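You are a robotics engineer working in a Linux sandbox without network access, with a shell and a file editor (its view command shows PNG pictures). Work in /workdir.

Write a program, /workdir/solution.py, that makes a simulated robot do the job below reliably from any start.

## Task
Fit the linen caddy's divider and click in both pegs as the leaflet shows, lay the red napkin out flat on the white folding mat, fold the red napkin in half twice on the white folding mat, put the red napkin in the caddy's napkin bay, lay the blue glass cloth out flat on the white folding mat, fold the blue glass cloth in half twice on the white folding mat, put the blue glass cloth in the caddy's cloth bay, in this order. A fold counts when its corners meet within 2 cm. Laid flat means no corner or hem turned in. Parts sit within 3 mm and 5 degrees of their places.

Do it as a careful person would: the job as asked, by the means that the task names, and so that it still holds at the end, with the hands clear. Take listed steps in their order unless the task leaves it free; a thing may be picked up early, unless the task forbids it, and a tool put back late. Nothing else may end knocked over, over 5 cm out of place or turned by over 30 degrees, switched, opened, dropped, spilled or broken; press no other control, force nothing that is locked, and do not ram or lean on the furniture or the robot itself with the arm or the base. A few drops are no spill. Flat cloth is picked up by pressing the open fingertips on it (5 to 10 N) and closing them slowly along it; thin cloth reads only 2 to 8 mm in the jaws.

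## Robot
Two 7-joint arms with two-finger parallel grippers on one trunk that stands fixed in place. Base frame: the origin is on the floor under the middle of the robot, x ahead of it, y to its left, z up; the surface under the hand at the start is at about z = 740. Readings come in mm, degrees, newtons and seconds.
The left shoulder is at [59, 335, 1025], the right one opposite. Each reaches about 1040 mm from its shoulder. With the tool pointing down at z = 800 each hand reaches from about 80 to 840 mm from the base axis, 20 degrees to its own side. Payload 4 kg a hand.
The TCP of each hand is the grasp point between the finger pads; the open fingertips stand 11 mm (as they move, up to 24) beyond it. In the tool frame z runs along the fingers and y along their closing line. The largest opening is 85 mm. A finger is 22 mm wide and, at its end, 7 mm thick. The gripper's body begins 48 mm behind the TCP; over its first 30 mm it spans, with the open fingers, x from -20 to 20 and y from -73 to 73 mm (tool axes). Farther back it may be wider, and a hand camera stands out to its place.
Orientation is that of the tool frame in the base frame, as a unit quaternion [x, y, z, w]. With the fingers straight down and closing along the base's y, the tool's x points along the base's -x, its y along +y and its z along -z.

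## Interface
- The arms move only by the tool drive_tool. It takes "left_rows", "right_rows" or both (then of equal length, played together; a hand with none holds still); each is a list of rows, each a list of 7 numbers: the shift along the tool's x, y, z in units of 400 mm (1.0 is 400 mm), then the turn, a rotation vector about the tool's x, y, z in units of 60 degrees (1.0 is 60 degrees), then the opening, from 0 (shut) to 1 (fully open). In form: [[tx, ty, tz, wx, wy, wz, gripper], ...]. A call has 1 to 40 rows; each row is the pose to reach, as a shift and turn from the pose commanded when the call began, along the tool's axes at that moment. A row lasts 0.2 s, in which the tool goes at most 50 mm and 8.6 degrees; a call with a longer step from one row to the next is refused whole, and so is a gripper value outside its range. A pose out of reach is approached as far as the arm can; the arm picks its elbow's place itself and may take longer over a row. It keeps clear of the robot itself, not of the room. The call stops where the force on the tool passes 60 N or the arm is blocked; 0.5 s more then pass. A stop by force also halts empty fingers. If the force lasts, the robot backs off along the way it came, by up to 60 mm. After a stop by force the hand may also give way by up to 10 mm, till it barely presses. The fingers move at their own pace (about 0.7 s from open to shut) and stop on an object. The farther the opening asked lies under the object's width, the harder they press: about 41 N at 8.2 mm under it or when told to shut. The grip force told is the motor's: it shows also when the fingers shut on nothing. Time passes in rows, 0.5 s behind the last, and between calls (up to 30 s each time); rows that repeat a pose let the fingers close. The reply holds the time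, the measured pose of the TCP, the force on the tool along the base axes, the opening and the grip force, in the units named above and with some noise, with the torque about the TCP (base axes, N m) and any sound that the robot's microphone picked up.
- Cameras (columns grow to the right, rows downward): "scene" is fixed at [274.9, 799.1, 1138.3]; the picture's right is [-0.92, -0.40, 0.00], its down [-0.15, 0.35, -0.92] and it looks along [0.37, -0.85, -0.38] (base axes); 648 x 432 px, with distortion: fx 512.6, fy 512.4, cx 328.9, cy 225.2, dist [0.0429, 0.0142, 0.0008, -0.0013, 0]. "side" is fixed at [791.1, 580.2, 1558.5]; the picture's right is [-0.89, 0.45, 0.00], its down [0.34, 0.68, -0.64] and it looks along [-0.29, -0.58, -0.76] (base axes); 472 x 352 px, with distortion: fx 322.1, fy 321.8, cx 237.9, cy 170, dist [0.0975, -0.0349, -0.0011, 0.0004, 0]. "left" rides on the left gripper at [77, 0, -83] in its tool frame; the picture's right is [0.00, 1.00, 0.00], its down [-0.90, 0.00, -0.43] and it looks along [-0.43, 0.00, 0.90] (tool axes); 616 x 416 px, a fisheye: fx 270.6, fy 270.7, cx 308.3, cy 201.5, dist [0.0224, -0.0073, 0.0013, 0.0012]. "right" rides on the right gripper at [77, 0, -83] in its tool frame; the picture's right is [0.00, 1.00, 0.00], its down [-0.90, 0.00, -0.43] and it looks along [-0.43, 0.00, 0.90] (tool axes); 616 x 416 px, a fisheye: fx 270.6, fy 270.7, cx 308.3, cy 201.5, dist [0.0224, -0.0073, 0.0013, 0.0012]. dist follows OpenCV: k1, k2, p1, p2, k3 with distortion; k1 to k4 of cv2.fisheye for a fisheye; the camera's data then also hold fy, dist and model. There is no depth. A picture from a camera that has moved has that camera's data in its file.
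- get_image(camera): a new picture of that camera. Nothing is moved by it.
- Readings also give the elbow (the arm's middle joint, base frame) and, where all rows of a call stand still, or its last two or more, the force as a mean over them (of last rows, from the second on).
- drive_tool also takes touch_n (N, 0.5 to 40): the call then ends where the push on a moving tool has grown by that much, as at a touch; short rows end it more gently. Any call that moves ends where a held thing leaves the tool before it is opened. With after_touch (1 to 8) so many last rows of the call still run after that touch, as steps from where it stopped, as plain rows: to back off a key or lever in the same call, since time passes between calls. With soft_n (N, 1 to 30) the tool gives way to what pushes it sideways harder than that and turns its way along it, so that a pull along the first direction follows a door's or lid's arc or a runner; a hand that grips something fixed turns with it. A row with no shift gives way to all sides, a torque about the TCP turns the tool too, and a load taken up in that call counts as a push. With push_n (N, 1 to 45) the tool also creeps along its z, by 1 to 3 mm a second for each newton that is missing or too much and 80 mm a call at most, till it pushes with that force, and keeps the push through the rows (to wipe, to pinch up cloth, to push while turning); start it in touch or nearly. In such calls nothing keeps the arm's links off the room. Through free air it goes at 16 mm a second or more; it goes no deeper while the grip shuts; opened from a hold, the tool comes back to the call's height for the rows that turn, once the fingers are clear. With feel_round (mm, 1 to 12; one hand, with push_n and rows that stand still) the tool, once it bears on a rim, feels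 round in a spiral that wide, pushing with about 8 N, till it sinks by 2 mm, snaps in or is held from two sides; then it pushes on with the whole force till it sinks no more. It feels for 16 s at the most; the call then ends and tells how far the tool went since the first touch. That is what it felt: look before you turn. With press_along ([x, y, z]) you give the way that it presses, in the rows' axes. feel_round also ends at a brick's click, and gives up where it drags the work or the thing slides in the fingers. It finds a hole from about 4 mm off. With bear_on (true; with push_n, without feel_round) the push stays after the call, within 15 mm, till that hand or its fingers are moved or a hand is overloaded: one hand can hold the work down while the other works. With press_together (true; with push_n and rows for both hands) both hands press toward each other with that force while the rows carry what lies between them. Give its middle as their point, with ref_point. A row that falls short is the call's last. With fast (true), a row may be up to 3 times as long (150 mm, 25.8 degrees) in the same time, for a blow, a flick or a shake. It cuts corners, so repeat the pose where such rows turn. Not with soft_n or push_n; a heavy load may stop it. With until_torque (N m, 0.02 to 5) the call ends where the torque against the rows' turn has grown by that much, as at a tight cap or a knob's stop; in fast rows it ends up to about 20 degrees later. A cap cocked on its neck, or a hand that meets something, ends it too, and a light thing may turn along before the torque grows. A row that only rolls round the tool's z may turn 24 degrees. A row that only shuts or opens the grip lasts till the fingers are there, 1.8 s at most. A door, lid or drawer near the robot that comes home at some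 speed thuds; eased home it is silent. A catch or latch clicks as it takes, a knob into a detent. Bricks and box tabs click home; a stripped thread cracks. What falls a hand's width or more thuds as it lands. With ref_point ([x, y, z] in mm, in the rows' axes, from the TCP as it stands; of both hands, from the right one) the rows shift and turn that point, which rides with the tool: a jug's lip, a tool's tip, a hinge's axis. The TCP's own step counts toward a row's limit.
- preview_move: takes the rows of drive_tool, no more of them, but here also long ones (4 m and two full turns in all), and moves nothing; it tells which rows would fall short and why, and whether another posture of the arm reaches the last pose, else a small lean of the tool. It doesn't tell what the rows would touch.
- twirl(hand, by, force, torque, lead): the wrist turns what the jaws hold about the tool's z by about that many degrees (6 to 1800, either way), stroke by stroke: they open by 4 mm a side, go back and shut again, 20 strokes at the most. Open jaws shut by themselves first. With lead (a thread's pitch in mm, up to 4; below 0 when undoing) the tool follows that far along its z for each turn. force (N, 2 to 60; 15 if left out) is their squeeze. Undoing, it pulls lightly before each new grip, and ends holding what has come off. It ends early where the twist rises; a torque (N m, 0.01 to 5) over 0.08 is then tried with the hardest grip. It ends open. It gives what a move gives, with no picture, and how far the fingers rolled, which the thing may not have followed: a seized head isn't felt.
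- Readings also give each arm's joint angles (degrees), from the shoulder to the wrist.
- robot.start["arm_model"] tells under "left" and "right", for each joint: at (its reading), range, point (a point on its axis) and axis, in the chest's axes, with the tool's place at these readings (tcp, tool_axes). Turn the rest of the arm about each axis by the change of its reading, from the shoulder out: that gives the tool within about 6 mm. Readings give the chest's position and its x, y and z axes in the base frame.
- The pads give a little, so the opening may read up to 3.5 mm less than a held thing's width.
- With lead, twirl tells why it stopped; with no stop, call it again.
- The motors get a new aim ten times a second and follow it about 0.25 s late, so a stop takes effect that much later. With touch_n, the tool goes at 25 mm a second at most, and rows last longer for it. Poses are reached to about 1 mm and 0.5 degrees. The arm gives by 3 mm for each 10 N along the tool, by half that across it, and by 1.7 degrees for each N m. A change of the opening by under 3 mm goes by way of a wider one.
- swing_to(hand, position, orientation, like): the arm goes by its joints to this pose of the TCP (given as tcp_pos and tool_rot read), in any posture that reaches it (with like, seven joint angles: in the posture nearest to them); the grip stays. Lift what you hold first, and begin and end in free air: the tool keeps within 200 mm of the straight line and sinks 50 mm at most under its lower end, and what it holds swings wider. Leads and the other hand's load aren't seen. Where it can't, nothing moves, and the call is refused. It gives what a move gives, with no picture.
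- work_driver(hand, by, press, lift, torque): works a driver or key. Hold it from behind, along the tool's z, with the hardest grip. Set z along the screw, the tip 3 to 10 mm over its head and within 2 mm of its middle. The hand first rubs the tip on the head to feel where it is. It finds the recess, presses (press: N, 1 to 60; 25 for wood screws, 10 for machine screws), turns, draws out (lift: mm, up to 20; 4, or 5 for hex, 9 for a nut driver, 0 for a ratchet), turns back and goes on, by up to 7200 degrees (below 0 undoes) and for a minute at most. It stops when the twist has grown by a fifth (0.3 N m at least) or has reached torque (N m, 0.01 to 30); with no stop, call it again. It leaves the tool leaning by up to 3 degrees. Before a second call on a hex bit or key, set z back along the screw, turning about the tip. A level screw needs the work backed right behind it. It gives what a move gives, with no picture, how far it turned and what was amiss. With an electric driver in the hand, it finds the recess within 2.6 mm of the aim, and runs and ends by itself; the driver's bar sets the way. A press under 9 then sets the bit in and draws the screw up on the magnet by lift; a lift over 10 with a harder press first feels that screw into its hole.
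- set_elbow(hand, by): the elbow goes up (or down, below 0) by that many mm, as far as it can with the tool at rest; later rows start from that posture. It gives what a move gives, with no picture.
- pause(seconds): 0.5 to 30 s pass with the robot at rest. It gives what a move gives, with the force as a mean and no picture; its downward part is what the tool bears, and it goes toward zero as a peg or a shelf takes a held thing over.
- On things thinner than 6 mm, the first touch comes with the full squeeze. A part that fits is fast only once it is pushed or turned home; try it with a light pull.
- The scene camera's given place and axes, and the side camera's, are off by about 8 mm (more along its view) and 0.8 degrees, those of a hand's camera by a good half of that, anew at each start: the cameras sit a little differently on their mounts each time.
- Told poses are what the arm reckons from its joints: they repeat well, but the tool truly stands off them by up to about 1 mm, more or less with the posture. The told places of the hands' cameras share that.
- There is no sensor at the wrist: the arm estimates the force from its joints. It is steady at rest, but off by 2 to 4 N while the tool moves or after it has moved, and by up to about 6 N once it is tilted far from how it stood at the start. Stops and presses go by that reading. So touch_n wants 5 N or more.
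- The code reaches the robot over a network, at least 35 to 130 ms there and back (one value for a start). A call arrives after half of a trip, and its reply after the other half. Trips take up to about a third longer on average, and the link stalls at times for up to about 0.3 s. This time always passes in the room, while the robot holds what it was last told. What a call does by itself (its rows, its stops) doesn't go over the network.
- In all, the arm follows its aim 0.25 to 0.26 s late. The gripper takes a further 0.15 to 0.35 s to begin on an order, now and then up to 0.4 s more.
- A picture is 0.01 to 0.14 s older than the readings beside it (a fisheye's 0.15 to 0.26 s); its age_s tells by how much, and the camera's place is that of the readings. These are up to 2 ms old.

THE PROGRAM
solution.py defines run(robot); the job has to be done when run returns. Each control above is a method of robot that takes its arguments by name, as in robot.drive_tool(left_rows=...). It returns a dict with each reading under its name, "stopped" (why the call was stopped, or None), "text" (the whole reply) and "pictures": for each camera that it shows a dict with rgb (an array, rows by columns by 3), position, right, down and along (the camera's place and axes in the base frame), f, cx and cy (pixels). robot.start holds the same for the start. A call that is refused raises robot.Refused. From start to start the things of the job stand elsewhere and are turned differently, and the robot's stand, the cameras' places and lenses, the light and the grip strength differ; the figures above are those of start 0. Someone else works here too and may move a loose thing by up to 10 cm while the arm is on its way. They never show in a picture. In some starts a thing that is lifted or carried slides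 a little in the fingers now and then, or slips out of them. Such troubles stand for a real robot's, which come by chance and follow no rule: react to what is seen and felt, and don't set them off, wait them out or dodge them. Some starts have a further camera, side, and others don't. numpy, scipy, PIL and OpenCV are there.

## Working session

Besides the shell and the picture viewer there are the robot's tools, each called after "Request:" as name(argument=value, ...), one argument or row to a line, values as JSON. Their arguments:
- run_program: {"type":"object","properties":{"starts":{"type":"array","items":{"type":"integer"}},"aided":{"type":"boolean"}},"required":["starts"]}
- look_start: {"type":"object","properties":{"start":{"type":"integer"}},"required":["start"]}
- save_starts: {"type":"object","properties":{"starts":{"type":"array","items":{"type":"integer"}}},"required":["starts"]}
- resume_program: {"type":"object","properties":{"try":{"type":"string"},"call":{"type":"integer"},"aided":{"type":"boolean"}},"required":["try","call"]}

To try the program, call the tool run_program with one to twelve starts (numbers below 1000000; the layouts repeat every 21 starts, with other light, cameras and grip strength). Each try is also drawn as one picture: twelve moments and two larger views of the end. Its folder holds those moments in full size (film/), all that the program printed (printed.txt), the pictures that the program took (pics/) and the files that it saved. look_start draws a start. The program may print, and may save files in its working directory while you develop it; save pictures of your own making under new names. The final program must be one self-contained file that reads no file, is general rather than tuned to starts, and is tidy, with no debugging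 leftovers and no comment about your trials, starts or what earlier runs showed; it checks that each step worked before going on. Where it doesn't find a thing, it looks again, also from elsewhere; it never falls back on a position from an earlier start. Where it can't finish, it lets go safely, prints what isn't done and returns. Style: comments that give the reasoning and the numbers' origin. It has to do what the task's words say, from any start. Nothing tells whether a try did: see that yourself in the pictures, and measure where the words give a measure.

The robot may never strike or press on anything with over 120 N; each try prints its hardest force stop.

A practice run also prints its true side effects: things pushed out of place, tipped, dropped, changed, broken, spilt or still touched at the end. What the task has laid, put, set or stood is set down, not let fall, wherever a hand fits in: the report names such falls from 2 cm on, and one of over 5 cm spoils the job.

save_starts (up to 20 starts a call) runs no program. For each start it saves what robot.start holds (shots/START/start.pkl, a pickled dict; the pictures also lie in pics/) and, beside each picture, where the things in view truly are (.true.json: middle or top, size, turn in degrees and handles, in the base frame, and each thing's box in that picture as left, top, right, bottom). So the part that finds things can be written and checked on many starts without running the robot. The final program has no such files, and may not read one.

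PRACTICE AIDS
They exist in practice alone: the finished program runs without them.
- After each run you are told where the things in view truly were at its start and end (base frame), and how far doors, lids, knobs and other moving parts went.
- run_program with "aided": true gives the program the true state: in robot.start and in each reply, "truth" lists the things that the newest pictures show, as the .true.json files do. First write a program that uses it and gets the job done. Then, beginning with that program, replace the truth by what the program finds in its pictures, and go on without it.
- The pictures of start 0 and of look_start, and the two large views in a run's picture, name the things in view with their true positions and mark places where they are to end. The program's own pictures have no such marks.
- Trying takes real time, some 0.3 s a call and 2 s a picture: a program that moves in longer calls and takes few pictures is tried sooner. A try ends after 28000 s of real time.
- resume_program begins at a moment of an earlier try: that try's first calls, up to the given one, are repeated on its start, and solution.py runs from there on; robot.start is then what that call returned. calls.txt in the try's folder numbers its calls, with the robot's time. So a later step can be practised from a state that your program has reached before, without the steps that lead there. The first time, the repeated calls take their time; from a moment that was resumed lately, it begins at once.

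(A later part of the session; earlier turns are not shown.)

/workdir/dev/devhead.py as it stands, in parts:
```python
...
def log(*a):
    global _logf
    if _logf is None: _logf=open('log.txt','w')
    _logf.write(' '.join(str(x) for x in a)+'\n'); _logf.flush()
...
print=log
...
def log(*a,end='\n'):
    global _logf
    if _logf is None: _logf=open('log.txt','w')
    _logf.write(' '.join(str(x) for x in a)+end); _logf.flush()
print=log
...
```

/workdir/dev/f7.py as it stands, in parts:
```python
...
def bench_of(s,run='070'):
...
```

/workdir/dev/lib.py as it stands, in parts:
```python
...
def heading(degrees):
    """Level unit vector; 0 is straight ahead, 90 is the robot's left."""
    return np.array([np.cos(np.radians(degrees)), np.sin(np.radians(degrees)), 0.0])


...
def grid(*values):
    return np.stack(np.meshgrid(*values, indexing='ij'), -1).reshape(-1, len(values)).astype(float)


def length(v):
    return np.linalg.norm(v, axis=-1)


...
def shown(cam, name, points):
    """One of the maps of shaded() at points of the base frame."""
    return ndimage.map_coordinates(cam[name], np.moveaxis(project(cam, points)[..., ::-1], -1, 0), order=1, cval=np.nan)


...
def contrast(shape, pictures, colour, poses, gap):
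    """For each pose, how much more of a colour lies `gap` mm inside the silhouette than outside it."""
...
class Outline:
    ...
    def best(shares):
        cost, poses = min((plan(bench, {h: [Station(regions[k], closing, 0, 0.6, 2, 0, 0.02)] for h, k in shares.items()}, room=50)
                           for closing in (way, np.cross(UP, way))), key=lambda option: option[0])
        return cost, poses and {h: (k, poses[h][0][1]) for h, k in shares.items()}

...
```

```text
truly, parts that move: brown mailer right inner wall turns from 90 (shut) to 0 (open) degrees: 0 at the start, 0 to 0 on the way, 0 at the end; brown mailer right wall top turns from 90 (shut) to 0 (open) degrees: 0 at the start, 0 to 0 on the way, 0 at the end; brown mailer right outer wall turns from 90 (shut) to 0 (open) degrees: -0 at the start, -0 to -0 on the way, -0 at the end; brown mailer right back ear turns from 90 (shut) to 0 (open) degrees: 0 at the start, 0 to 0 on the way, 0 at the end; brown mailer right front ear turns from 90 (shut) to 0 (open) degrees: -0 at the start, -0 to -0 on the way, -0 at the end; brown mailer right lid wing turns from 90 (shut) to 0 (open) degrees: 0 at the start, 0 to 0 on the way, 0 at the end; brown mailer lid turns from 90 (shut) to 0 (open) degrees: -0 at the start, -0 to -0 on the way, -0 at the end; brown mailer tuck flap turns from 90 (shut) to 0 (open) degrees: -0 at the start, -0 to -0 on the way, -0 at the end

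start 2170: the program ran to its end; ended at 273 s after 110 calls; force stops 0; side effects: none; picture: runs/071_start2170/film.png
truly, at the start (base frame, mm): caddy divider middle [675.0, -35.0, 779.0], turned -90.0 degrees; red marker peg middle [725.0, -60.0, 754.0], turned -167.0 degrees; blue marker peg middle [642.0, -238.0, 754.0], turned -154.0 degrees; red napkin middle [398.0, -328.0, 759.0], its own corners [[420.0, -340.0, 741.0], [323.0, -248.0, 741.0], [317.0, -292.0, 741.0], [392.0, -376.0, 741.0]], 25% lying open; white folding mat top [448.0, -35.0, 742.0], turned 90.0 degrees; caddy's napkin bay top [389.0, 253.0, 744.0], turned 90.0 degrees; blue glass cloth middle [541.0, -462.0, 762.0], its own corners [[471.0, -461.0, 743.0], [511.0, -524.0, 741.0], [593.0, -514.0, 741.0], [527.0, -440.0, 741.0]], 23% lying open; caddy's cloth bay top [585.0, 253.0, 744.0], turned 90.0 degrees; linen caddy middle [487.0, 266.0, 760.0], turned 0.0 degrees; parts holder middle [658.0, -35.0, 754.0], turned -90.0 degrees
truly, at the end (base frame, mm): caddy divider middle [487.0, 244.0, 769.0], turned -91.0 degrees; red marker peg middle [389.0, 358.0, 786.0], turned -122.0 degrees; blue marker peg middle [589.0, 354.0, 786.0], turned -78.0 degrees; red napkin middle [398.0, -328.0, 759.0], its own corners [[420.0, -340.0, 741.0], [323.0, -248.0, 741.0], [317.0, -292.0, 741.0], [392.0, -376.0, 741.0]], 25% lying open; white folding mat top [448.0, -35.0, 742.0], turned 90.0 degrees; caddy's napkin bay top [389.0, 247.0, 744.0], turned 89.0 degrees; blue glass cloth middle [541.0, -462.0, 762.0], its own corners [[471.0, -461.0, 743.0], [511.0, -524.0, 741.0], [593.0, -514.0, 741.0], [527.0, -440.0, 741.0]], 23% lying open; caddy's cloth bay top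 [585.0, 243.0, 744.0], turned 89.0 degrees; linen caddy middle [487.0, 258.0, 760.0], turned -1.0 degrees; descaler carton middle [389.0, 540.0, 749.0], turned -4.0 degrees; test strip case middle [514.0, 545.0, 748.0], turned 5.0 degrees; brown mailer right inner wall middle [412.0, 652.0, 741.0], turned to 0.0 degrees (shut 90.0, open 0.0); brown mailer right wall top middle [412.0, 689.0, 741.0], turned to 0.0 degrees (shut 90.0, open 0.0); brown mailer right outer wall middle [412.0, 727.0, 741.0], turned to -0.0 degrees (shut 90.0, open 0.0); brown mailer right back ear middle [499.0, 741.0, 741.0], turned to 0.0 degrees (shut 90.0, open 0.0); brown mailer right front ear middle [325.0, 741.0, 741.0], turned to -0.0 degrees (shut 90.0, open 0.0)
truly, parts that move: brown mailer right inner wall turns from 90 (shut) to 0 (open) degrees: 0 at the start, 0 to 0 on the way, 0 at the end; brown mailer right wall top turns from 90 (shut) to 0 (open) degrees: 0 at the start, 0 to 0 on the way, 0 at the end; brown mailer right outer wall turns from 90 (shut) to 0 (open) degrees: -0 at the start, -0 to -0 on the way, -0 at the end; brown mailer right back ear turns from 90 (shut) to 0 (open) degrees: 0 at the start, 0 to 0 on the way, 0 at the end; brown mailer right lid wing turns from 90 (shut) to 0 (open) degrees: 0 at the start, 0 to 0 on the way, 0 at the end; brown mailer right front ear turns from 90 (shut) to 0 (open) degrees: -0 at the start, -0 to -0 on the way, -0 at the end

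start 2196: the program ran to its end; ended at 376 s after 146 calls; force stops 0; side effects: none; picture: runs/071_start2196/film.png
truly, at the start (base frame, mm): caddy divider middle [625.0, -135.0, 779.0], turned -90.0 degrees; red marker peg middle [664.0, -152.0, 754.0], turned 131.0 degrees; blue marker peg middle [619.0, -276.0, 754.0], turned -166.0 degrees; red napkin middle [348.0, -428.0, 759.0], its own corners [[370.0, -440.0, 741.0], [273.0, -348.0, 741.0], [267.0, -392.0, 741.0], [342.0, -476.0, 741.0]], 25% lying open; white folding mat top [398.0, -135.0, 742.0], turned 90.0 degrees; caddy's napkin bay top [339.0, 153.0, 744.0], turned 90.0 degrees; blue glass cloth middle [491.0, -562.0, 762.0], its own corners [[421.0, -561.0, 743.0], [461.0, -624.0, 741.0], [543.0, -614.0, 741.0], [477.0, -540.0, 741.0]], 23% lying open; caddy's cloth bay top [535.0, 153.0, 744.0], turned 90.0 degrees; parts holder middle [608.0, -135.0, 754.0], turned -90.0 degrees; leaflet middle [824.0, -42.0, 873.0], turned -85.0 degrees; linen caddy middle [437.0, 166.0, 760.0], turned 0.0 degrees
truly, at the end (base frame, mm): caddy divider middle [439.0, 169.0, 769.0], turned -88.0 degrees; red marker peg middle [335.0, 278.0, 786.0], turned 180.0 degrees; blue marker peg middle [536.0, 285.0, 787.0], turned -88.0 degrees; red napkin middle [348.0, -428.0, 759.0], its own corners [[370.0, -440.0, 741.0], [273.0, -348.0, 741.0], [267.0, -392.0, 741.0], [342.0, -476.0, 741.0]], 25% lying open; white folding mat top [398.0, -135.0, 742.0], turned 90.0 degrees; caddy's napkin bay top [341.0, 167.0, 744.0], turned 92.0 degrees; blue glass cloth middle [491.0, -562.0, 762.0], its own corners [[421.0, -561.0, 743.0], [461.0, -624.0, 741.0], [543.0, -614.0, 741.0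], [477.0, -540.0, 741.0]], 23% lying open; caddy's cloth bay top [537.0, 173.0, 744.0], turned 92.0 degrees; test strip case middle [464.0, 445.0, 748.0], turned 5.0 degrees; descaler carton middle [339.0, 440.0, 749.0], turned -4.0 degrees; linen caddy middle [439.0, 183.0, 760.0], turned 2.0 degrees; brown mailer right inner wall middle [362.0, 552.0, 741.0], turned to 0.0 degrees (shut 90.0, open 0.0); brown mailer right front ear middle [275.0, 641.0, 741.0], turned to -0.0 degrees (shut 90.0, open 0.0)
truly, parts that move: brown mailer right inner wall turns from 90 (shut) to 0 (open) degrees: 0 at the start, 0 to 0 on the way, 0 at the end; brown mailer right wall top turns from 90 (shut) to 0 (open) degrees: 0 at the start, 0 to 0 on the way, 0 at the end; brown mailer right outer wall turns from 90 (shut) to 0 (open) degrees: -0 at the start, -0 to -0 on the way, -0 at the end; brown mailer right back ear turns from 90 (shut) to 0 (open) degrees: 0 at the start, 0 to 0 on the way, 0 at the end; brown mailer right lid wing turns from 90 (shut) to 0 (open) degrees: 0 at the start, 0 to 0 on the way, 0 at the end; brown mailer right front ear turns from 90 (shut) to 0 (open) degrees: -0 at the start, -0 to -0 on the way, -0 at the end; brown mailer tuck flap turns from 90 (shut) to 0 (open) degrees: -0 at the start, -0 to -0 on the way, -0 at the end; brown mailer back wall turns from 90 (shut) to 0 (open) degrees: -0 at the start, -0 to -0 on the way, -0 at the end

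start 2240: the program ran to its end; ended at 579 s after 259 calls; force stops 0; side effects: none; picture: runs/071_start2240/film.png
truly, at the start (base frame, mm): caddy divider middle [784.0, 15.0, 779.0], turned -98.0 degrees; red marker peg middle [648.0, -79.0, 756.0], turned -107.0 degrees; blue marker peg middle [809.0, -179.0, 754.0], turned 153.0 degrees; red napkin middle [498.0, -328.0, 759.0], its own corners [[520.0, -340.0, 741.0], [423.0, -248.0, 741.0], [417.0, -292.0, 741.0], [492.0, -376.0, 741.0]], 25% lying open; white folding mat top [548.0, -35.0, 742.0], turned 90.0 degrees; caddy's napkin bay top [489.0, 253.0, 744.0], turned 90.0 degrees; blue glass cloth middle [641.0, -462.0, 762.0], its own corners [[571.0, -461.0, 743.0], [611.0, -524.0, 741.0], [693.0, -514.0, 741.0], [627.0, -440.0, 741.0]], 23% lying open; caddy's cloth bay top [685.0, 253.0, 744.0], turned 90.0 degrees; linen caddy middle [587.0, 266.0, 760.0], turned 0.0 degrees
truly, at the end (base frame, mm): caddy divider middle [588.0, 247.0, 769.0], turned 90.0 degrees; red marker peg middle [487.0, 358.0, 786.0], turned -76.0 degrees; blue marker peg middle [687.0, 358.0, 786.0], turned 124.0 degrees; red napkin middle [498.0, -328.0, 759.0], its own corners [[520.0, -340.0, 741.0], [423.0, -248.0, 741.0], [417.0, -292.0, 741.0], [492.0, -376.0, 741.0]], 25% lying open; white folding mat top [548.0, -35.0, 742.0], turned 90.0 degrees; caddy's napkin bay top [489.0, 247.0, 744.0], turned 90.0 degrees; blue glass cloth middle [641.0, -462.0, 762.0], its own corners [[571.0, -461.0, 743.0], [611.0, -524.0, 741.0], [693.0, -514.0, 741.0], [627.0, -440.0, 741.0]], 23% lying open; caddy's cloth bay top [685.0, 247.0, 744.0], turned 90.0 degrees; linen caddy middle [587.0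, 259.0, 760.0], turned 0.0 degrees; test strip case middle [614.0, 545.0, 748.0], turned 5.0 degrees; descaler carton middle [489.0, 540.0, 749.0], turned -4.0 degrees; parts holder middle [768.0, 17.0, 754.0], turned -98.0 degrees; brown mailer right inner wall middle [512.0, 652.0, 741.0], turned to 0.0 degrees (shut 90.0, open 0.0); brown mailer right wall top middle [512.0, 689.0, 741.0], turned to 0.0 degrees (shut 90.0, open 0.0)
truly, parts that move: brown mailer right inner wall turns from 90 (shut) to 0 (open) degrees: 0 at the start, 0 to 0 on the way, 0 at the end; brown mailer right wall top turns from 90 (shut) to 0 (open) degrees: 0 at the start, 0 to 0 on the way, 0 at the end; brown mailer right outer wall turns from 90 (shut) to 0 (open) degrees: -0 at the start, -0 to -0 on the way, -0 at the end; brown mailer right front ear turns from 90 (shut) to 0 (open) degrees: -0 at the start, -0 to -0 on the way, -0 at the end; brown mailer right back ear turns from 90 (shut) to 0 (open) degrees: 0 at the start, 0 to 0 on the way, 0 at the end; brown mailer right lid wing turns from 90 (shut) to 0 (open) degrees: 0 at the start, 0 to 0 on the way, 0 at the end

start 2266: the program ran to its end; ended at 405 s after 174 calls; force stops 0; side effects: none; picture: runs/071_start2266/film.png
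truly, at the start (base frame, mm): caddy divider middle [675.0, -85.0, 779.0], turned -90.0 degrees; red marker peg middle [739.0, 128.0, 754.0], turned 74.0 degrees; blue marker peg middle [525.0, -118.0, 756.0], turned -27.0 degrees; red napkin middle [398.0, -378.0, 759.0], its own corners [[420.0, -390.0, 741.0], [323.0, -298.0, 741.0], [317.0, -342.0, 741.0], [392.0, -426.0, 741.0]], 25% lying open; white folding mat top [448.0, -85.0, 742.0], turned 90.0 degrees; caddy's napkin bay top [389.0, 203.0, 744.0], turned 90.0 degrees; blue glass cloth middle [541.0, -512.0, 762.0], its own corners [[471.0, -511.0, 743.0], [511.0, -574.0, 741.0], [593.0, -564.0, 741.0], [527.0, -490.0, 741.0]], 23% lying open; caddy's cloth bay top [585.0, 203.0, 744.0], turned 90.0 degrees; test strip case middle [514.0, 495.0, 748.0], turned 5.0 degrees; descaler carton middle [389.0, 490.0, 749.0], turned -4.0 degrees; brown mailer right inner wall middle [412.0, 602.0, 741.0], turned to 0.0 degrees (shut 90.0, open 0.0); brown mailer right wall top middle [412.0, 639.0, 741.0], turned to 0.0 degrees (shut 90.0, open 0.0); brown mailer right back ear middle [499.0, 691.0, 741.0], turned to 0.0 degrees (shut 90.0, open 0.0); brown mailer right outer wall middle [412.0, 677.0, 741.0], turned to -0.0 degrees (shut 90.0, open 0.0); brown mailer right lid wing middle [587.0, 698.0, 741.0], turned to 0.0 degrees (shut 90.0, open 0.0); brown mailer right front ear middle [325.0, 691.0, 741.0], turned to -0.0 degrees (shut 90.0, open 0.0)
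truly, at the end (base frame, mm): caddy divider middle [489.0, 189.0, 769.0], turned -90.0 degrees; red marker peg middle [388.0, 301.0, 786.0], turned 138.0 degrees; blue marker peg middle [588.0, 302.0, 786.0], turned 170.0 degrees; red napkin middle [398.0, -378.0, 759.0], its own corners [[420.0, -390.0, 741.0], [323.0, -298.0, 741.0], [317.0, -342.0, 741.0], [392.0, -426.0, 741.0]], 25% lying open; white folding mat top [448.0, -85.0, 742.0], turned 90.0 degrees; caddy's napkin bay top [390.0, 190.0, 744.0], turned 90.0 degrees; blue glass cloth middle [541.0, -512.0, 762.0], its own corners [[471.0, -511.0, 743.0], [511.0, -574.0, 741.0], [593.0, -564.0, 741.0], [527.0, -490.0, 741.0]], 23% lying open; caddy's cloth bay top [586.0, 191.0, 744.0], turned 90.0 degrees; test strip case middle [514.0, 495.0, 748.0], turned 5.0 degrees; linen caddy middle [488.0, 203.0, 760.0], turned 0.0 degrees; descaler carton middle [389.0, 490.0, 749.0], turned -4.0 degrees; brown mailer right inner wall middle [412.0, 602.0, 741.0], turned to 0.0 degrees (shut 90.0, open 0.0); brown mailer right wall top middle [412.0, 639.0, 741.0], turned to 0.0 degrees (shut 90.0, open 0.0); brown mailer right outer wall middle [412.0, 677.0, 741.0], turned to -0.0 degrees (shut 90.0, open 0.0); brown mailer right back ear middle [499.0, 691.0, 741.0], turned to 0.0 degrees (shut 90.0, open 0.0); brown mailer right lid wing middle [587.0, 698.0, 741.0], turned to 0.0 degrees (shut 90.0, open 0.0)
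truly, parts that move: brown mailer right inner wall turns from 90 (shut) to 0 (open) degrees: 0 at the start, 0 to 0 on the way, 0 at the end; brown mailer right wall top turns from 90 (shut) to 0 (open) degrees: 0 at the start, 0 to 0 on the way, 0 at the end; brown mailer right back ear turns from 90 (shut) to 0 (open) degrees: 0 at the start, 0 to 0 on the way, 0 at the end; brown mailer right outer wall turns from 90 (shut) to 0 (open) degrees: -0 at the start, -0 to -0 on the way, -0 at the end; brown mailer right lid wing turns from 90 (shut) to 0 (open) degrees: 0 at the start, 0 to 0 on the way, 0 at the end; brown mailer right front ear turns from 90 (shut) to 0 (open) degrees: -0 at the start, -0 to -0 on the way, -0 at the end; brown mailer back wall turns from 90 (shut) to 0 (open) degrees: -0 at the start, -0 to -0 on the way, -0 at the end

start 2193: the program ran to its end; ended at 348 s after 142 calls; force stops 0; side effects: none; picture: runs/071_start2193/film.png
truly, at the start (base frame, mm): caddy divider middle [669.0, -20.0, 779.0], turned -89.0 degrees; red marker peg middle [487.0, -42.0, 756.0], turned 91.0 degrees; blue marker peg middle [737.0, -140.0, 754.0], turned -1.0 degrees; red napkin middle [398.0, -328.0, 759.0], its own corners [[420.0, -340.0, 741.0], [323.0, -248.0, 741.0], [317.0, -292.0, 741.0], [392.0, -376.0, 741.0]], 25% lying open; white folding mat top [448.0, -35.0, 742.0], turned 90.0 degrees; caddy's napkin bay top [389.0, 253.0, 744.0], turned 90.0 degrees; blue glass cloth middle [541.0, -462.0, 762.0], its own corners [[471.0, -461.0, 743.0], [511.0, -524.0, 741.0], [593.0, -514.0, 741.0], [527.0, -440.0, 741.0]], 23% lying open; caddy's cloth bay top [585.0, 253.0, 744.0], turned 90.0 degrees; linen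 caddy middle [487.0, 266.0, 760.0], turned 0.0 degrees; parts holder middle [652.0, -20.0, 754.0], turned -89.0 degrees
truly, at the end (base frame, mm): caddy divider middle [487.0, 256.0, 769.0], turned -90.0 degrees; red marker peg middle [388.0, 369.0, 786.0], turned 136.0 degrees; blue marker peg middle [589.0, 369.0, 788.0], turned 112.0 degrees; red napkin middle [398.0, -328.0, 759.0], its own corners [[420.0, -340.0, 741.0], [323.0, -248.0, 741.0], [317.0, -292.0, 741.0], [392.0, -376.0, 741.0]], 25% lying open; white folding mat top [448.0, -35.0, 742.0], turned 90.0 degrees; caddy's napkin bay top [389.0, 258.0, 744.0], turned 90.0 degrees; blue glass cloth middle [541.0, -462.0, 762.0], its own corners [[471.0, -461.0, 743.0], [511.0, -524.0, 741.0], [593.0, -514.0, 741.0], [527.0, -440.0, 741.0]], 23% lying open; caddy's cloth bay top [585.0, 257.0, 744.0], turned 90.0 degrees; linen caddy middle [487.0, 270.0, 760.0], turned 0.0 degrees; test strip case middle [514.0, 545.0, 748.0], turned 5.0 degrees; descaler carton middle [389.0, 540.0, 749.0], turned -4.0 degrees; brown mailer right inner wall middle [412.0, 652.0, 741.0], turned to 0.0 degrees (shut 90.0, open 0.0); parts holder middle [652.0, -20.0, 754.0], turned -89.0 degrees; brown mailer right wall top middle [412.0, 689.0, 741.0], turned to 0.0 degrees (shut 90.0, open 0.0); brown mailer right outer wall middle [412.0, 727.0, 741.0], turned to -0.0 degrees (shut 90.0, open 0.0)
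truly, parts that move: brown mailer right inner wall turns from 90 (shut) to 0 (open) degrees: 0 at the start, 0 to 0 on the way, 0 at the end; brown mailer right wall top turns from 90 (shut) to 0 (open) degrees: 0 at the start, 0 to 0 on the way, 0 at the end; brown mailer right outer wall turns from 90 (shut) to 0 (open) degrees: -0 at the start, -0 to -0 on the way, -0 at the end; brown mailer right back ear turns from 90 (shut) to 0 (open) degrees: 0 at the start, 0 to 0 on the way, 0 at the end; brown mailer right lid wing turns from 90 (shut) to 0 (open) degrees: 0 at the start, 0 to 0 on the way, 0 at the end; brown mailer right front ear turns from 90 (shut) to 0 (open) degrees: -0 at the start, -0 to -0 on the way, -0 at the end; brown mailer back wall turns from 90 (shut) to 0 (open) degrees: -0 at the start, -0 to -0 on the way, -0 at the end; brown mailer lid turns from 90 (shut) to 0 (open) degrees: -0 at the start, -0 to -0 on the way, -0 at the end
```

```bash
cd /workdir; f(){ echo "=== $1"; grep -v -e '^mount' -e elbow -e '^sockets' -e 'caddy seen' -e '^empty' -e '^mat' -e '^  peg' -e '^divider \[' -e 'hover' -e '^PEG' -e 'T survey' runs/071_start$1/log.txt | sed -e 's/stopped in row.*//' -e 's/caddy (.*//' -e 's/caddy None//' | cut -c1-100 | tr '\n' '|' | tr -s ' ' ; echo; }; for s in 2193 2196 2068 2240; do f $s; done; grep -h -e 'divider end' -e 'felt' runs/071_*/log.txt | cut -c1-70 | tr '\n' '|'; grep -h 'TRUTH done' runs/071_*/log.txt | sed -e 's/caddy.*//' | awk '{print $3,$6,$8}' | tr '\n' '|'
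```

```text
=== 2193
 TRUTH found divider ([669.0, -20.0, 779.0], -89.0, 0) |divider right lean 15 pitch 0 merit 5|slot shift [1.2 0. 0. ]|divider end 1 down to [ 0.1 -0.6 -0.6] [-0.1, -0.24, -0.02]|pressed 0.1|seated? [-0.3 -0. 0. -0.3 0. 0. ] 0.84| TRUTH done divider ([487.0, 257.0, 769.0], -90.0, 0) |T divider 90.6| TRUTH found blue ([737.0, -140.0, 754.0], -1.0, 0) | direct left room 5 lean 25 to 25|DEV DROP ('blue', [-43.28096331644787, -22.23133637360519, 10], 0)|Fitting the blue peg: it slid from the fingers.| TRUTH found blue ([541.0, 188.0, 758.0], 22.0, 180) | direct left room -100 lean 55 to -55| relay right room 1 lean 45 to -53| TRUTH found blue ([424.0, 31.0, 752.0], -139.0, 82) | direct right room 5 lean -35 to 47| socket shift [-1.9 -0. -0. ]| TRUTH above blue ([585.0, 368.0, 801.0], 115.0, 1) |peg [ 8.2 4.6 -0.7] None |pressed 3.0|pressed 2.3| TRUTH done blue ([589.0, 369.0, 788.0], 112.0, 9) |T blue 243.8| TRUTH found red ([487.0, -42.0, 756.0], 91.0, 0) | direct left room 5 lean 0 to 0|DEV DROP ('red', [28.626036953449173, -66.1756504219928, 10], 0)|Fitting the red peg: it slid from the fingers.| TRUTH found red ([415.0, 303.0, 758.0], 135.0, 0) | direct right room 5 lean 15 to 15| socket shift [1.4 2.1 0. ]| TRUTH above red ([387.0, 369.0, 802.0], 135.0, 3) |peg [ 1. -0.3 -4. ] snap |pressed 0.1| TRUTH done red ([388.0, 369.0, 786.0], 136.0, 0) |T red 339.0|ALLDONE cpu 32|
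=== 2196
 TRUTH found divider ([625.0, -135.0, 779.0], -90.0, 0) |divider right lean 15 pitch 0 merit 5|slot shift [ 1.9 -3.6 0. ]|divider end 1 down to [ 0.3 1. -0.5] [-0.01, -0.24, 0.08]|pressed 0.6|seated? [-0.3 0. 0. 0. 0. 0. ] 0.87| TRUTH done divider ([437.0, 160.0, 769.0], -90.0, 0) |T divider 96.2| TRUTH found blue ([619.0, -276.0, 754.0], -166.0, 0) | direct right room 5 lean 15 to 15|DEV DROP ('blue', [-9.515636625094757, -82.3953609286541, 10], 0)|Fitting the blue peg: it slid from the fingers.| TRUTH found blue ([524.0, 191.0, 758.0], -89.0, 0) | direct right room 5 lean 15 to 15| socket shift [ 1.9 -0.9 0. ]| TRUTH above blue ([539.0, 274.0, 801.0], -89.0, 4) |peg [2.1 2.4 1.9] None | socket shift [ 3. 8.4 -0. ]| TRUTH above blue ([539.0, 281.0, 803.0], -88.0, 18) |peg [-5.7 4. -1. ] None None|pressed 1.7| TRUTH done blue ([536.0, 285.0, 787.0], -88.0, 5) |T blue 218.7| TRUTH found red ([664.0, -152.0, 754.0], 131.0, 0) | direct right room 5 lean 15 to 15|DEV DROP ('red', [32.73179114275425, -80.7380909112417, 10], 0)|Fitting the red peg: it slid from the fingers.| TRUTH found red ([401.0, 168.0, 758.0], -112.0, 180) | direct right room -100 lean 55 to -55| relay right room 5 lean 45 to -53| TRUTH found red ([374.0, -74.0, 752.0], -147.0, 82) | direct right room 5 lean -40 to 42| socket shift [ 2.4 -4.8 -0. ]| TRUTH above red ([337.0, 276.0, 802.0], 179.0, 1) |peg [-1.2 2.2 -1.2] snap |pressed 0.8| TRUTH done red ([335.0, 278.0, 786.0], 180.0, 0) |T red 366.2|ALLDONE cpu 35|
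=== 2068
 TRUTH found divider ([820.0, -143.0, 779.0], -88.0, 0) |divider right lean 25 pitch 10 merit -2| (left the tool, going on)|slot shift [ 2.8 -1.6 0. ]|divider end -1 down to [-0.5 0.2 -4.5] [0.09, 0.22, 0.03]|pressed -8.7|seated? [-1.9 -0. 0. -2.9 0. 0. ] 0.0|divider close [ 791.7 -152. 800.6 91.2 -2.7 -16. ] 0.0|divider close [ 825. -146.5 783.7 83.9 24.9 -16.4] 0.64| TRUTH found divider ([821.0, -141.0, 779.0], -88.0, 7) |lying: giver right room -353 tilt 67| share [58]|Fitting the divider: the fingers could not get round the divider.|divider close [ 822. -160.1 745. 85.9 -0.9 -13.8] 0.01|divider close [ 805.6 -141.4 792.4 79.4 -0.3 -10.2] 0.06|divider close [ 836.2 -143.7 762.4 89.2 4.1 -14.1] 0.6| TRUTH found divider ([825.0, -140.0, 779.0], -89.0, 0) |divider right lean 25 pitch 0 merit 5|slot shift [ 3.4 -1. 0. ]|divider end -1 down to [-0.7 1.2 -3.6] [0.1, -0.32, -0.19]|pressed -5.9|seated? [ 1. 0. 0. -0.5 0. 0. ] 0.81| TRUTH done divider ([637.0, 202.0, 769.0], -90.0, 0) |T divider 306.5| TRUTH found blue ([627.0, -164.0, 756.0], 10.0, 0) | direct left room 5 lean 15 to 15|DEV DROP ('blue', [-24.571914663028167, -133.8173859851918, 10], 0)|Fitting the blue peg: it slid from the fingers.| TRUTH found blue ([711.0, 157.0, 754.0], 2.0, 82) | direct right room 2 lean -35 to 47|Fitting the blue peg: the blue peg is not where it was.| TRUTH found blue ([711.0, 157.0, 754.0], 2.0, 82) | direct right room 3 lean -35 to 47|travel: it slid from the fingers|Fitting the blue peg: it slid from the fingers.| TRUTH found blue ([775.0, 234.0, 754.0], -83.0, 82) | direct left room -100 lean 25 to 73| relay left room 5 lean 30 to 15| TRUTH found blue ([578.0, -25.0, 752.0], 59.0, 82) | direct right room 5 lean -35 to 47| socket shift [ 1.6 -0.6 0. ]| TRUTH above blue ([737.0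, 312.0, 804.0], -35.0, 0) |peg [-0.7 -0.8 -2.8] snap |pressed -0.3| TRUTH done blue ([736.0, 313.0, 786.0], -35.0, 1) |T blue 522.4| TRUTH found red ([867.0, -1.0, 754.0], -16.0, 0) | direct right room 5 lean 35 to 35|DEV DROP ('red', [23.243135881513048, -146.10907560712891, 10], 0)|Fitting the red peg: it slid from the fingers.| TRUTH found red ([579.0, 165.0, 754.0], 39.0, 82) | direct left room -1 lean -30 to 52| relay left room 5 lean 5 to 5| TRUTH found red ([579.0, -25.0, 752.0], -129.0, 82) | direct right room 5 lean -40 to 42| socket shift [-2.4 -4.5 0. ]| TRUTH above red ([536.0, 310.0, 804.0], 170.0, 11) |peg [-1.4 1.4 -2.4] snap |pressed -0.3| TRUTH done red ([537.0, 313.0, 786.0], 170.0, 1) |T red 649.7|ALLDONE cpu 49|
=== 2240
 TRUTH found divider ([784.0, 15.0, 779.0], -98.0, 0) |divider right lean 35 pitch 0 merit 5|DEV DROP ('divider', [26.276854107871074, -17.247531300750552, 15], 13.219379914031514, np.int64(-20|Fitting the divider: it slid from the fingers.|divider close [616. 207.9 769.2 301.6 -10.1 85.9] 0.69| TRUTH found divider ([614.0, 210.0, 769.0], -59.0, 83) |lying: giver left room 2 tilt 11|across 44.5 [ 30.9 -44.4 33.1]| taker lean 20|handover 3.9 [-2.9 1.2 0.7]|slot shift [ 1. -1.2 0. ]|divider end -1 down to [-0.2 1.6 2.2] [-0.13, 0.33, 0.24]|pressed -5.0|seated? [ 1.7 -0. 0. -0.6 0. 0. ] 0.7| TRUTH done divider ([588.0, 247.0, 769.0], 90.0, 0) |T divider 160.0| TRUTH found blue ([809.0, -179.0, 754.0], 153.0, 0) | direct left room -100 lean 55 to -55| relay right room 5 lean 50 to -48|Fitting the blue peg: the fingers missed the blue peg.| TRUTH found blue ([809.0, -179.0, 754.0], 153.0, 0) | direct left room 5 lean -35 to 47|Fitting the blue peg: the blue peg is not where it was.| TRUTH found blue ([809.0, -179.0, 754.0], 153.0, 0) | direct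 left room -100 lean 55 to -55| relay right room 5 lean 50 to -48|Fitting the blue peg: the fingers missed the blue peg.| TRUTH found blue ([809.0, -179.0, 754.0], 153.0, 0) | direct left room 5 lean -35 to 47|Fitting the blue peg: the blue peg is not where it was.| TRUTH found blue ([809.0, -179.0, 754.0], 153.0, 0) | direct left room -100 lean 55 to -55| relay right room 5 lean 50 to -48|Fitting the blue peg: the fingers missed the blue peg.| TRUTH found blue ([809.0, -179.0, 754.0], 153.0, 0) | direct left room -100 lean 55 to -55| relay right room 5 lean 50 to -48|Fitting the blue peg: the fingers missed the blue peg.| TRUTH found blue ([809.0, -179.0, 754.0], 153.0, 0) | direct left room -100 lean 55 to -55| relay right room 5 lean 50 to -48|Fitting the blue peg: the fingers missed the blue peg.| TRUTH found blue ([809.0, -179.0, 754.0], 153.0, 0) | direct left room -100 lean 55 to -55| relay right room 5 lean 50 to -48|Fitting the blue peg: the fingers missed the blue peg.| TRUTH found blue ([809.0, -179.0, 754.0], 153.0, 0) | direct left room 5 lean 40 to 40| socket shift None| TRUTH above blue ([688.0, 360.0, 801.0], 124.0, 0) |peg [-0.6 -1.7 -0.2] snap |pressed 0.3| TRUTH done blue ([687.0, 358.0, 786.0], 124.0, 0) |T blue 530.6| TRUTH found red ([648.0, -79.0, 756.0], -107.0, 0) | direct left room 5 lean 5 to 5| socket shift [ 0.4 -1. 0. ]| TRUTH above red ([487.0, 358.0, 802.0], -77.0, 4) |peg [-0.1 -0.3 0.2] snap |pressed 0.3| TRUTH done red ([487.0, 358.0, 786.0], -76.0, 0) |T red 574.8|ALLDONE cpu 45|
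divider end 1 down to [ 0.2  0.3 -0.6] [-0.34, 0.15, -0.07]|divider end 1 down to [ 1.1 -1.1 50.3] [0.2, -0.08, -0.02]|divider felt to [ -0.5 -10.6  35.5] stopped in row 3 (right hand): it |divider end 1 down to [-0.4 -0.1 -3.3] [-0.15, 0.03, -0.06]|divider end -1 down to [-0.5  0.2 -4.5] [0.09, 0.22, 0.03]|divider end -1 down to [-0.7  1.2 -3.6] [0.1, -0.32, -0.19]|divider end 1 down to [ 0.8  0.  -0.9] [0.0, 0.19, 0.23]|divider end 1 down to [-0.4 -0.  -3.3] [-0.27, -0.32, 0.01]|divider end 1 down to [ 0.4  0.7 -0.4] [-0.25, -0.2, 0.0]|divider end 1 down to [-0.4  1.2 -0.6] [0.18, -0.01, -0.04]|divider end 1 down to [-0.3 -0.4 24.2] [0.07, 0.02, 0.34]|divider felt to [-2.6 -9.3 -7. ] None|divider end 1 down to [ 0.1 -0.6 -0.6] [-0.1, -0.24, -0.02]|divider end 1 down to [ 0.3  1.  -0.5] [-0.01, -0.24, 0.08]|divider end -1 down to [-0.2  1.6  2.2] [-0.13, 0.33, 0.24]|divider end 1 down to [ 0.1 -0.2 -0.7] [-0.13, -0.02, 0.17]|divider 769.0], 0)|blue 786.0], 1)|red 786.0], 0)|divider 769.0], 0)|blue 786.0], 1)|red 786.0], 0)|divider 769.0], 0)|blue 786.0], 1)|red 786.0], 1)|divider 769.0], 0)|blue 786.0], 0)|red 786.0], 0)|divider 769.0], 0)|blue 786.0], 0)|red 786.0], 0)|divider 769.0], 0)|blue 786.0], 2)|red 786.0], 0)|divider 769.0], 0)|blue 786.0], 0)|red 786.0], 0)|divider 769.0], 0)|blue 786.0], 0)|red 786.0], 0)|divider 769.0], 0)|blue 788.0], 9)|red 786.0], 0)|divider 769.0], 0)|blue 787.0], 5)|red 786.0], 0)|divider 769.0], 0)|blue 786.0], 0)|red 786.0], 0)|divider 769.0], 0)|blue 786.0], 2)|red 786.0], 0)|
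```

```bash
cd /workdir; grep -e '^  peg blue' -e '^PEG' -e hover -e '^mount' runs/071_start2240/log.txt | sed -e 's/np.float64//g' -e 's/\.0\b//g' | sed -n 1,34p | cut -c1-150; grep -h -A1 '^peg ' runs/071_*/log.txt | sed -e 's/stopped in.*//' | grep -v '^--' | tr -s ' ' | tr '\n' '|'; grep -h 'hover' runs/071_*/log.txt | grep '^  ' | awk '{print $NF}' | tr '\n' ' '
```

```text
mount left [-0.6  4.4  2.3 -0.1  0.5 -0.1]
mount right [ 3.8 -0.6  3.4  0.1  0.3 -0.1]
mount left [2.7 4.9 1.4 0.  0.  0.1]
mount right [ 2.9 -1.3  4.7 -0.1  0.5  0. ]
hover [785.   16.1 779.   82.    0.    0. ] 0.95
mount left [ 2.8  4.8  1.3 -0.   0.   0.1]
mount right [ 3.5 -1.5  6.  -0.   0.4 -0.1]
mount left [ 2.8  4.8  1.4 -0.   0.   0.2]
  peg blue [([810, -176, 754, 0, 0], (0.61)), ([817, -176, 754, 0, 180], (0.41)), ([822, -177, 750, 184, 82], (0.52))]
  peg blue [([696, 376, 754, 0, 0], (0.64)), ([697, 382, 754, 0, 180], (0.61)), ([693, 379, 750, 13, 82], (0.59))]
  peg blue [([1086, 184, 754, 0, 0], (0.16)), ([1079, 181, 754, 0, 180], (0.13)), ([1088, 179, 750, -13, 82], (0.19))]
  peg blue [([675, 197, 758, 0, 0], (0.18)), ([681, 199, 758, 0, 180], (0.25)), ([681, 207, 754, 264, 82], (0.29))]
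  peg blue [([678, 264, 758, 0, 0], (0.49)), ([685, 258, 758, 0, 180], (0.79)), ([684, 257, 754, 96, 82], (0.73))]
  peg blue [([681, 309, 758, 0, 0], (0.48)), ([685, 306, 758, 0, 180], (0.68)), ([687, 298, 754, 113, 82], (0.61))]
PEG blue [685.4 258.4 758.    0.  180.    0. ]
  hover [0.3 1.4 0.  0.  0.  0. ] 0.77
mount left [ 2.6  4.6  1.  -0.   0.   0.2]
  peg blue [([683, 202, 758, 0, 0], (0.35)), ([686, 204, 758, 0, 180], (0.32)), ([682, 200, 754, 293, 82], (0.58))]
  peg blue [([684, 302, 758, 0, 0], (0.68)), ([686, 305, 758, 0, 180], (0.6)), ([680, 295, 754, 51, 82], (0.63))]
  peg blue [([685, 232, 758, 0, 0], (0.57)), ([687, 229, 758, 0, 180], (0.53)), ([691, 233, 754, 195, 82], (0.45))]
  peg blue [([684, 220, 758, 0, 0], (0.29)), ([684, 200, 758, 0, 180], (0.37)), ([682, 211, 754, 269, 82], (0.64))]
  peg blue [([680, 261, 758, 0, 0], (0.44)), ([684, 262, 758, 0, 180], (0.56)), ([689, 257, 754, 141, 82], (0.47))]
  peg blue [([679, 301, 758, 0, 0], (0.41)), ([684, 305, 758, 0, 180], (0.59)), ([685, 301, 754, 322, 82], (0.5))]
PEG blue [682.5 211.1 753.7 269.4  82.    0. ]
  hover [ 4.3  3.5  0.  -0.   0.   0. ] 0.2
  peg blue [([677, 214, 758, 0, 0], (0.37)), ([679, 214, 758, 0, 180], (0.49)), ([684, 199, 754, 224, 82], (0.64))]
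  peg blue [([683, 296, 758, 0, 0], (0.46)), ([684, 302, 758, 0, 180], (0.43)), ([680, 294, 754, 52, 82], (0.61))]
  peg blue [([685, 227, 758, 0, 0], (0.56)), ([687, 243, 758, 0, 180], (0.48)), ([682, 220, 754, 72, 82], (0.64))]
  peg blue [([679, 201, 758, 0, 0], (0.41)), ([684, 191, 758, 0, 180], (0.53)), ([680, 197, 754, 80, 82], (0.52))]
  peg blue [([680, 204, 758, 0, 0], (0.2)), ([684, 229, 758, 0, 180], (0.5)), ([683, 209, 754, 267, 82], (0.62))]
  peg blue [([679, 251, 758, 0, 0], (0.28)), ([684, 258, 758, 0, 180], (0.76)), ([689, 261, 754, 215, 82], (0.47))]
PEG blue [683.9 258.  758.    0.  180.    0. ]
  hover [1.7 1.7 0.  0.  0.  0. ] 0.79
  peg blue [([684, 302, 758, 0, 0], (0.69)), ([686, 306, 758, 0, 180], (0.57)), ([686, 302, 754, 315, 82], (0.62))]
peg [-2.8 2.8 -1.2] snap |pressed -0.7|peg [-5.4 0.7 -0.2] snap |pressed -0.2|peg [-1.3 0.8 0.9] snap |pressed 0.4|peg [-0.9 -0.8 -0.5] snap |pressed 0.1|peg [-0.7 -0.8 -2.8] snap |pressed -0.3|peg [-1.4 1.4 -2.4] snap |pressed -0.3|peg [0.5 0.7 0.2] snap |pressed -0.4|peg [-0.6 0.7 0.3] snap |pressed 0.8|peg [-0.3 -1.6 -0.1] snap |pressed 0.0|peg [-0.2 -0.1 -3. ] snap |pressed 0.3|peg [0.3 0.1 0.2] snap |pressed 0.3|peg [ 0.6 2.5 -1. ] snap |pressed 0.1|peg [-0.5 0.1 0.1] snap |pressed 0.2|peg [-0.9 -0.1 0.1] snap |pressed 0.2|peg [-2.2 3.1 1.4] snap |pressed 0.2|peg [-0.6 -0.2 -0.2] snap |pressed 1.1|peg [ 8.2 4.6 -0.7] None |pressed 3.0|peg [ 1. -0.3 -4. ] snap |pressed 0.1|peg [2.1 2.4 1.9] None | socket shift [ 3. 8.4 -0. ]|peg [-5.7 4. -1. ] None None|pressed 1.7|peg [-1.2 2.2 -1.2] snap |pressed 0.8|peg [-0.6 -1.7 -0.2] snap |pressed 0.3|peg [-0.1 -0.3 0.2] snap |pressed 0.3|peg [-0.3 0.2 1. ] snap |pressed -0.4|peg [ 0.9 -0.3 -0.3] snap |pressed 0.5|0.0 0.97 0.98 1.0 0.99 1.0 0.98 0.55 0.64 0.97 1.0 1.0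 0.99 0.98 0.0 0.96 0.99 0.99 0.99 0.0 0.98 0.97 1.0 0.99 0.85 0.97 1.0 0.98 1.0 1.0 1.0 0.99 0.98 0.96 0.88 1.0 0.75 1.0 1.0 0.99 0.77 0.2 0.79 0.08 0.59 0.62 0.56 0.55 1.0 0.98 0.99 0.79 0.83 0.96 0.99 1.0 0.99 
```

```bash
cd /workdir; cat > dev/f10.py <<'E'
exec(open('dev/f7.py').read().split("if __name__")[0])
import ast
def solid(pictures,colour,pose):
    return np.nanmean([shown(c,colour,pose[:3]+grid(*[(-4,0,4)]*3)) for c in pictures])
def halo(pictures,colour,pose):
    return np.nanmean([shown(c,colour,pose[:3]+np.array([26*heading(a) for a in range(0,360,10)])) for c in pictures])
for s in (2240,2068,2193,2196,2122,2266):
    mat,cams=bench_of(s,'071'); L=open('runs/071_start%d/log.txt'%s).read()
    found=re.findall(r'PEG (\w+) \[(.*?)\]\n\s+TRUTH found \w+ (.*?) caddy',L)
    names=list(cams); done=set()
    for col,pose,tr in found:
        pose=np.array(pose.split(),float); best=None
        for a,b in zip(names,names[1:]):
            if a[4:]==b[4:] and all(150<cams[n]['position'][2]-pose[2]<200 and length((cams[n]['position']-pose[:3])[:2])<230 for n in (a,b)) and (a,b) not in done:
                sc=contrast(peg_silhouette,[cams[a],cams[b]],col,pose,2.5)[0]
                if best is None or sc>best[0]: best=(sc,a,b)
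        if best:
            pics=[cams[n] for n in best[1:]]
            ok=tr!='None' and length(np.array(ast.literal_eval(tr)[0])-pose[:3])<6
            print(s,col,pose[:5].round(),'TRUE' if ok else 'false','score %.2f solid %.2f halo %.2f'%(best[0],solid(pics,col,pose),halo(pics,col,pose)))
E
python3 dev/f10.py
```

```text
2240 blue [685. 258. 758.   0. 180.] false score 0.79 solid 0.46 halo 0.09
2240 blue [682. 211. 754. 269.  82.] false score 0.64 solid 0.59 halo 0.13
2240 blue [684. 258. 758.   0. 180.] false score 0.79 solid 0.28 halo 0.16
2240 blue [682. 211. 754. 270.  82.] false score 0.64 solid 0.58 halo 0.13
2240 blue [684. 304. 758.   0. 180.] false score 0.75 solid 0.12 halo 0.03
2240 blue [683. 305. 758.   0. 180.] false score 0.74 solid 0.09 halo 0.03
2240 blue [684. 229. 758.   0. 180.] false score 0.53 solid 0.36 halo 0.12
2240 blue [684. 229. 758.   0. 180.] false score 0.53 solid 0.36 halo 0.12
2240 blue [ 810. -178.  754.    0.    0.] TRUE score 0.99 solid 1.00 halo 0.00
2240 red [649. -78. 756.   0.   0.] TRUE score 0.99 solid 1.00 halo 0.00
2068 blue [ 627. -167.  756.    0.    0.] TRUE score 0.79 solid 1.00 halo 0.00
2068 blue [712. 155. 754. 262.  82.] TRUE score 0.96 solid 1.00 halo 0.16
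2068 blue [712. 156. 754. 262.  82.] TRUE score 0.90 solid 1.00 halo 0.17
2068 blue [776. 234. 754.   4.  82.] TRUE score 0.94 solid 1.00 halo 0.00
2068 blue [580. -28. 752. 145.  82.] TRUE score 0.71 solid 1.00 halo 0.01
2068 red [868.  -5. 754.   0.   0.] TRUE score 0.98 solid 1.00 halo 0.00
2068 red [580. 164. 754. 310.  82.] TRUE score 0.98 solid 1.00 halo 0.00
2068 red [581. -28. 752. 142.  82.] TRUE score 0.70 solid 1.00 halo 0.01
2193 blue [ 736. -139.  754.    0.    0.] TRUE score 0.97 solid 1.00 halo 0.00
2193 blue [540. 190. 758.   0. 180.] TRUE score 0.97 solid 1.00 halo 0.00
2193 blue [423.  31. 752. 133.  82.] TRUE score 0.96 solid 1.00 halo 0.01
2193 red [486. -41. 756.   0.   0.] TRUE score 0.97 solid 1.00 halo 0.01
2193 red [415. 304. 758.   0.   0.] TRUE score 0.97 solid 1.00 halo 0.17
2196 blue [ 619. -276.  754.    0.    0.] TRUE score 1.00 solid 1.00 halo 0.00
2196 blue [524. 191. 758.   0.   0.] TRUE score 0.72 solid 1.00 halo 0.14
2196 red [ 664. -152.  754.    0.    0.] TRUE score 1.00 solid 1.00 halo 0.00
2196 red [400. 169. 758.   0. 180.] TRUE score -0.00 solid 0.00 halo 0.00
2196 red [375. -74. 752. 130.  82.] TRUE score 0.93 solid 1.00 halo 0.01
2122 blue [ 431. -168.  756.    0.    0.] TRUE score 0.99 solid 1.00 halo 0.00
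2122 blue [498. 130. 758.   0.   0.] TRUE score 0.67 solid 0.51 halo 0.00
2122 red [ 499. -258.  756.    0.    0.] TRUE score 0.98 solid 1.00 halo 0.00
2122 red [336. 113. 754. 154.  82.] false score 0.71 solid 0.88 halo 0.16
2122 red [381. -73. 752. 225.  82.] TRUE score 0.89 solid 1.00 halo 0.01
2266 blue [ 524. -117.  756.    0.    0.] TRUE score 0.99 solid 1.00 halo 0.00
2266 blue [565. 138. 754. 270.  82.] TRUE score 0.77 solid 1.00 halo 0.07
2266 blue [570. 119. 754. 258.  82.] TRUE score 0.78 solid 0.98 halo 0.07
2266 blue [460.  59. 752. 135.  82.] TRUE score 0.88 solid 1.00 halo 0.00
2266 blue [424. -23. 752. 132.  82.] TRUE score 0.88 solid 1.00 halo 0.00
2266 red [740. 129. 754.   0.   0.] TRUE score 0.99 solid 1.00 halo 0.00
2266 red [445. 248. 758.   0.   0.] TRUE score 0.90 solid 1.00 halo 0.00
```

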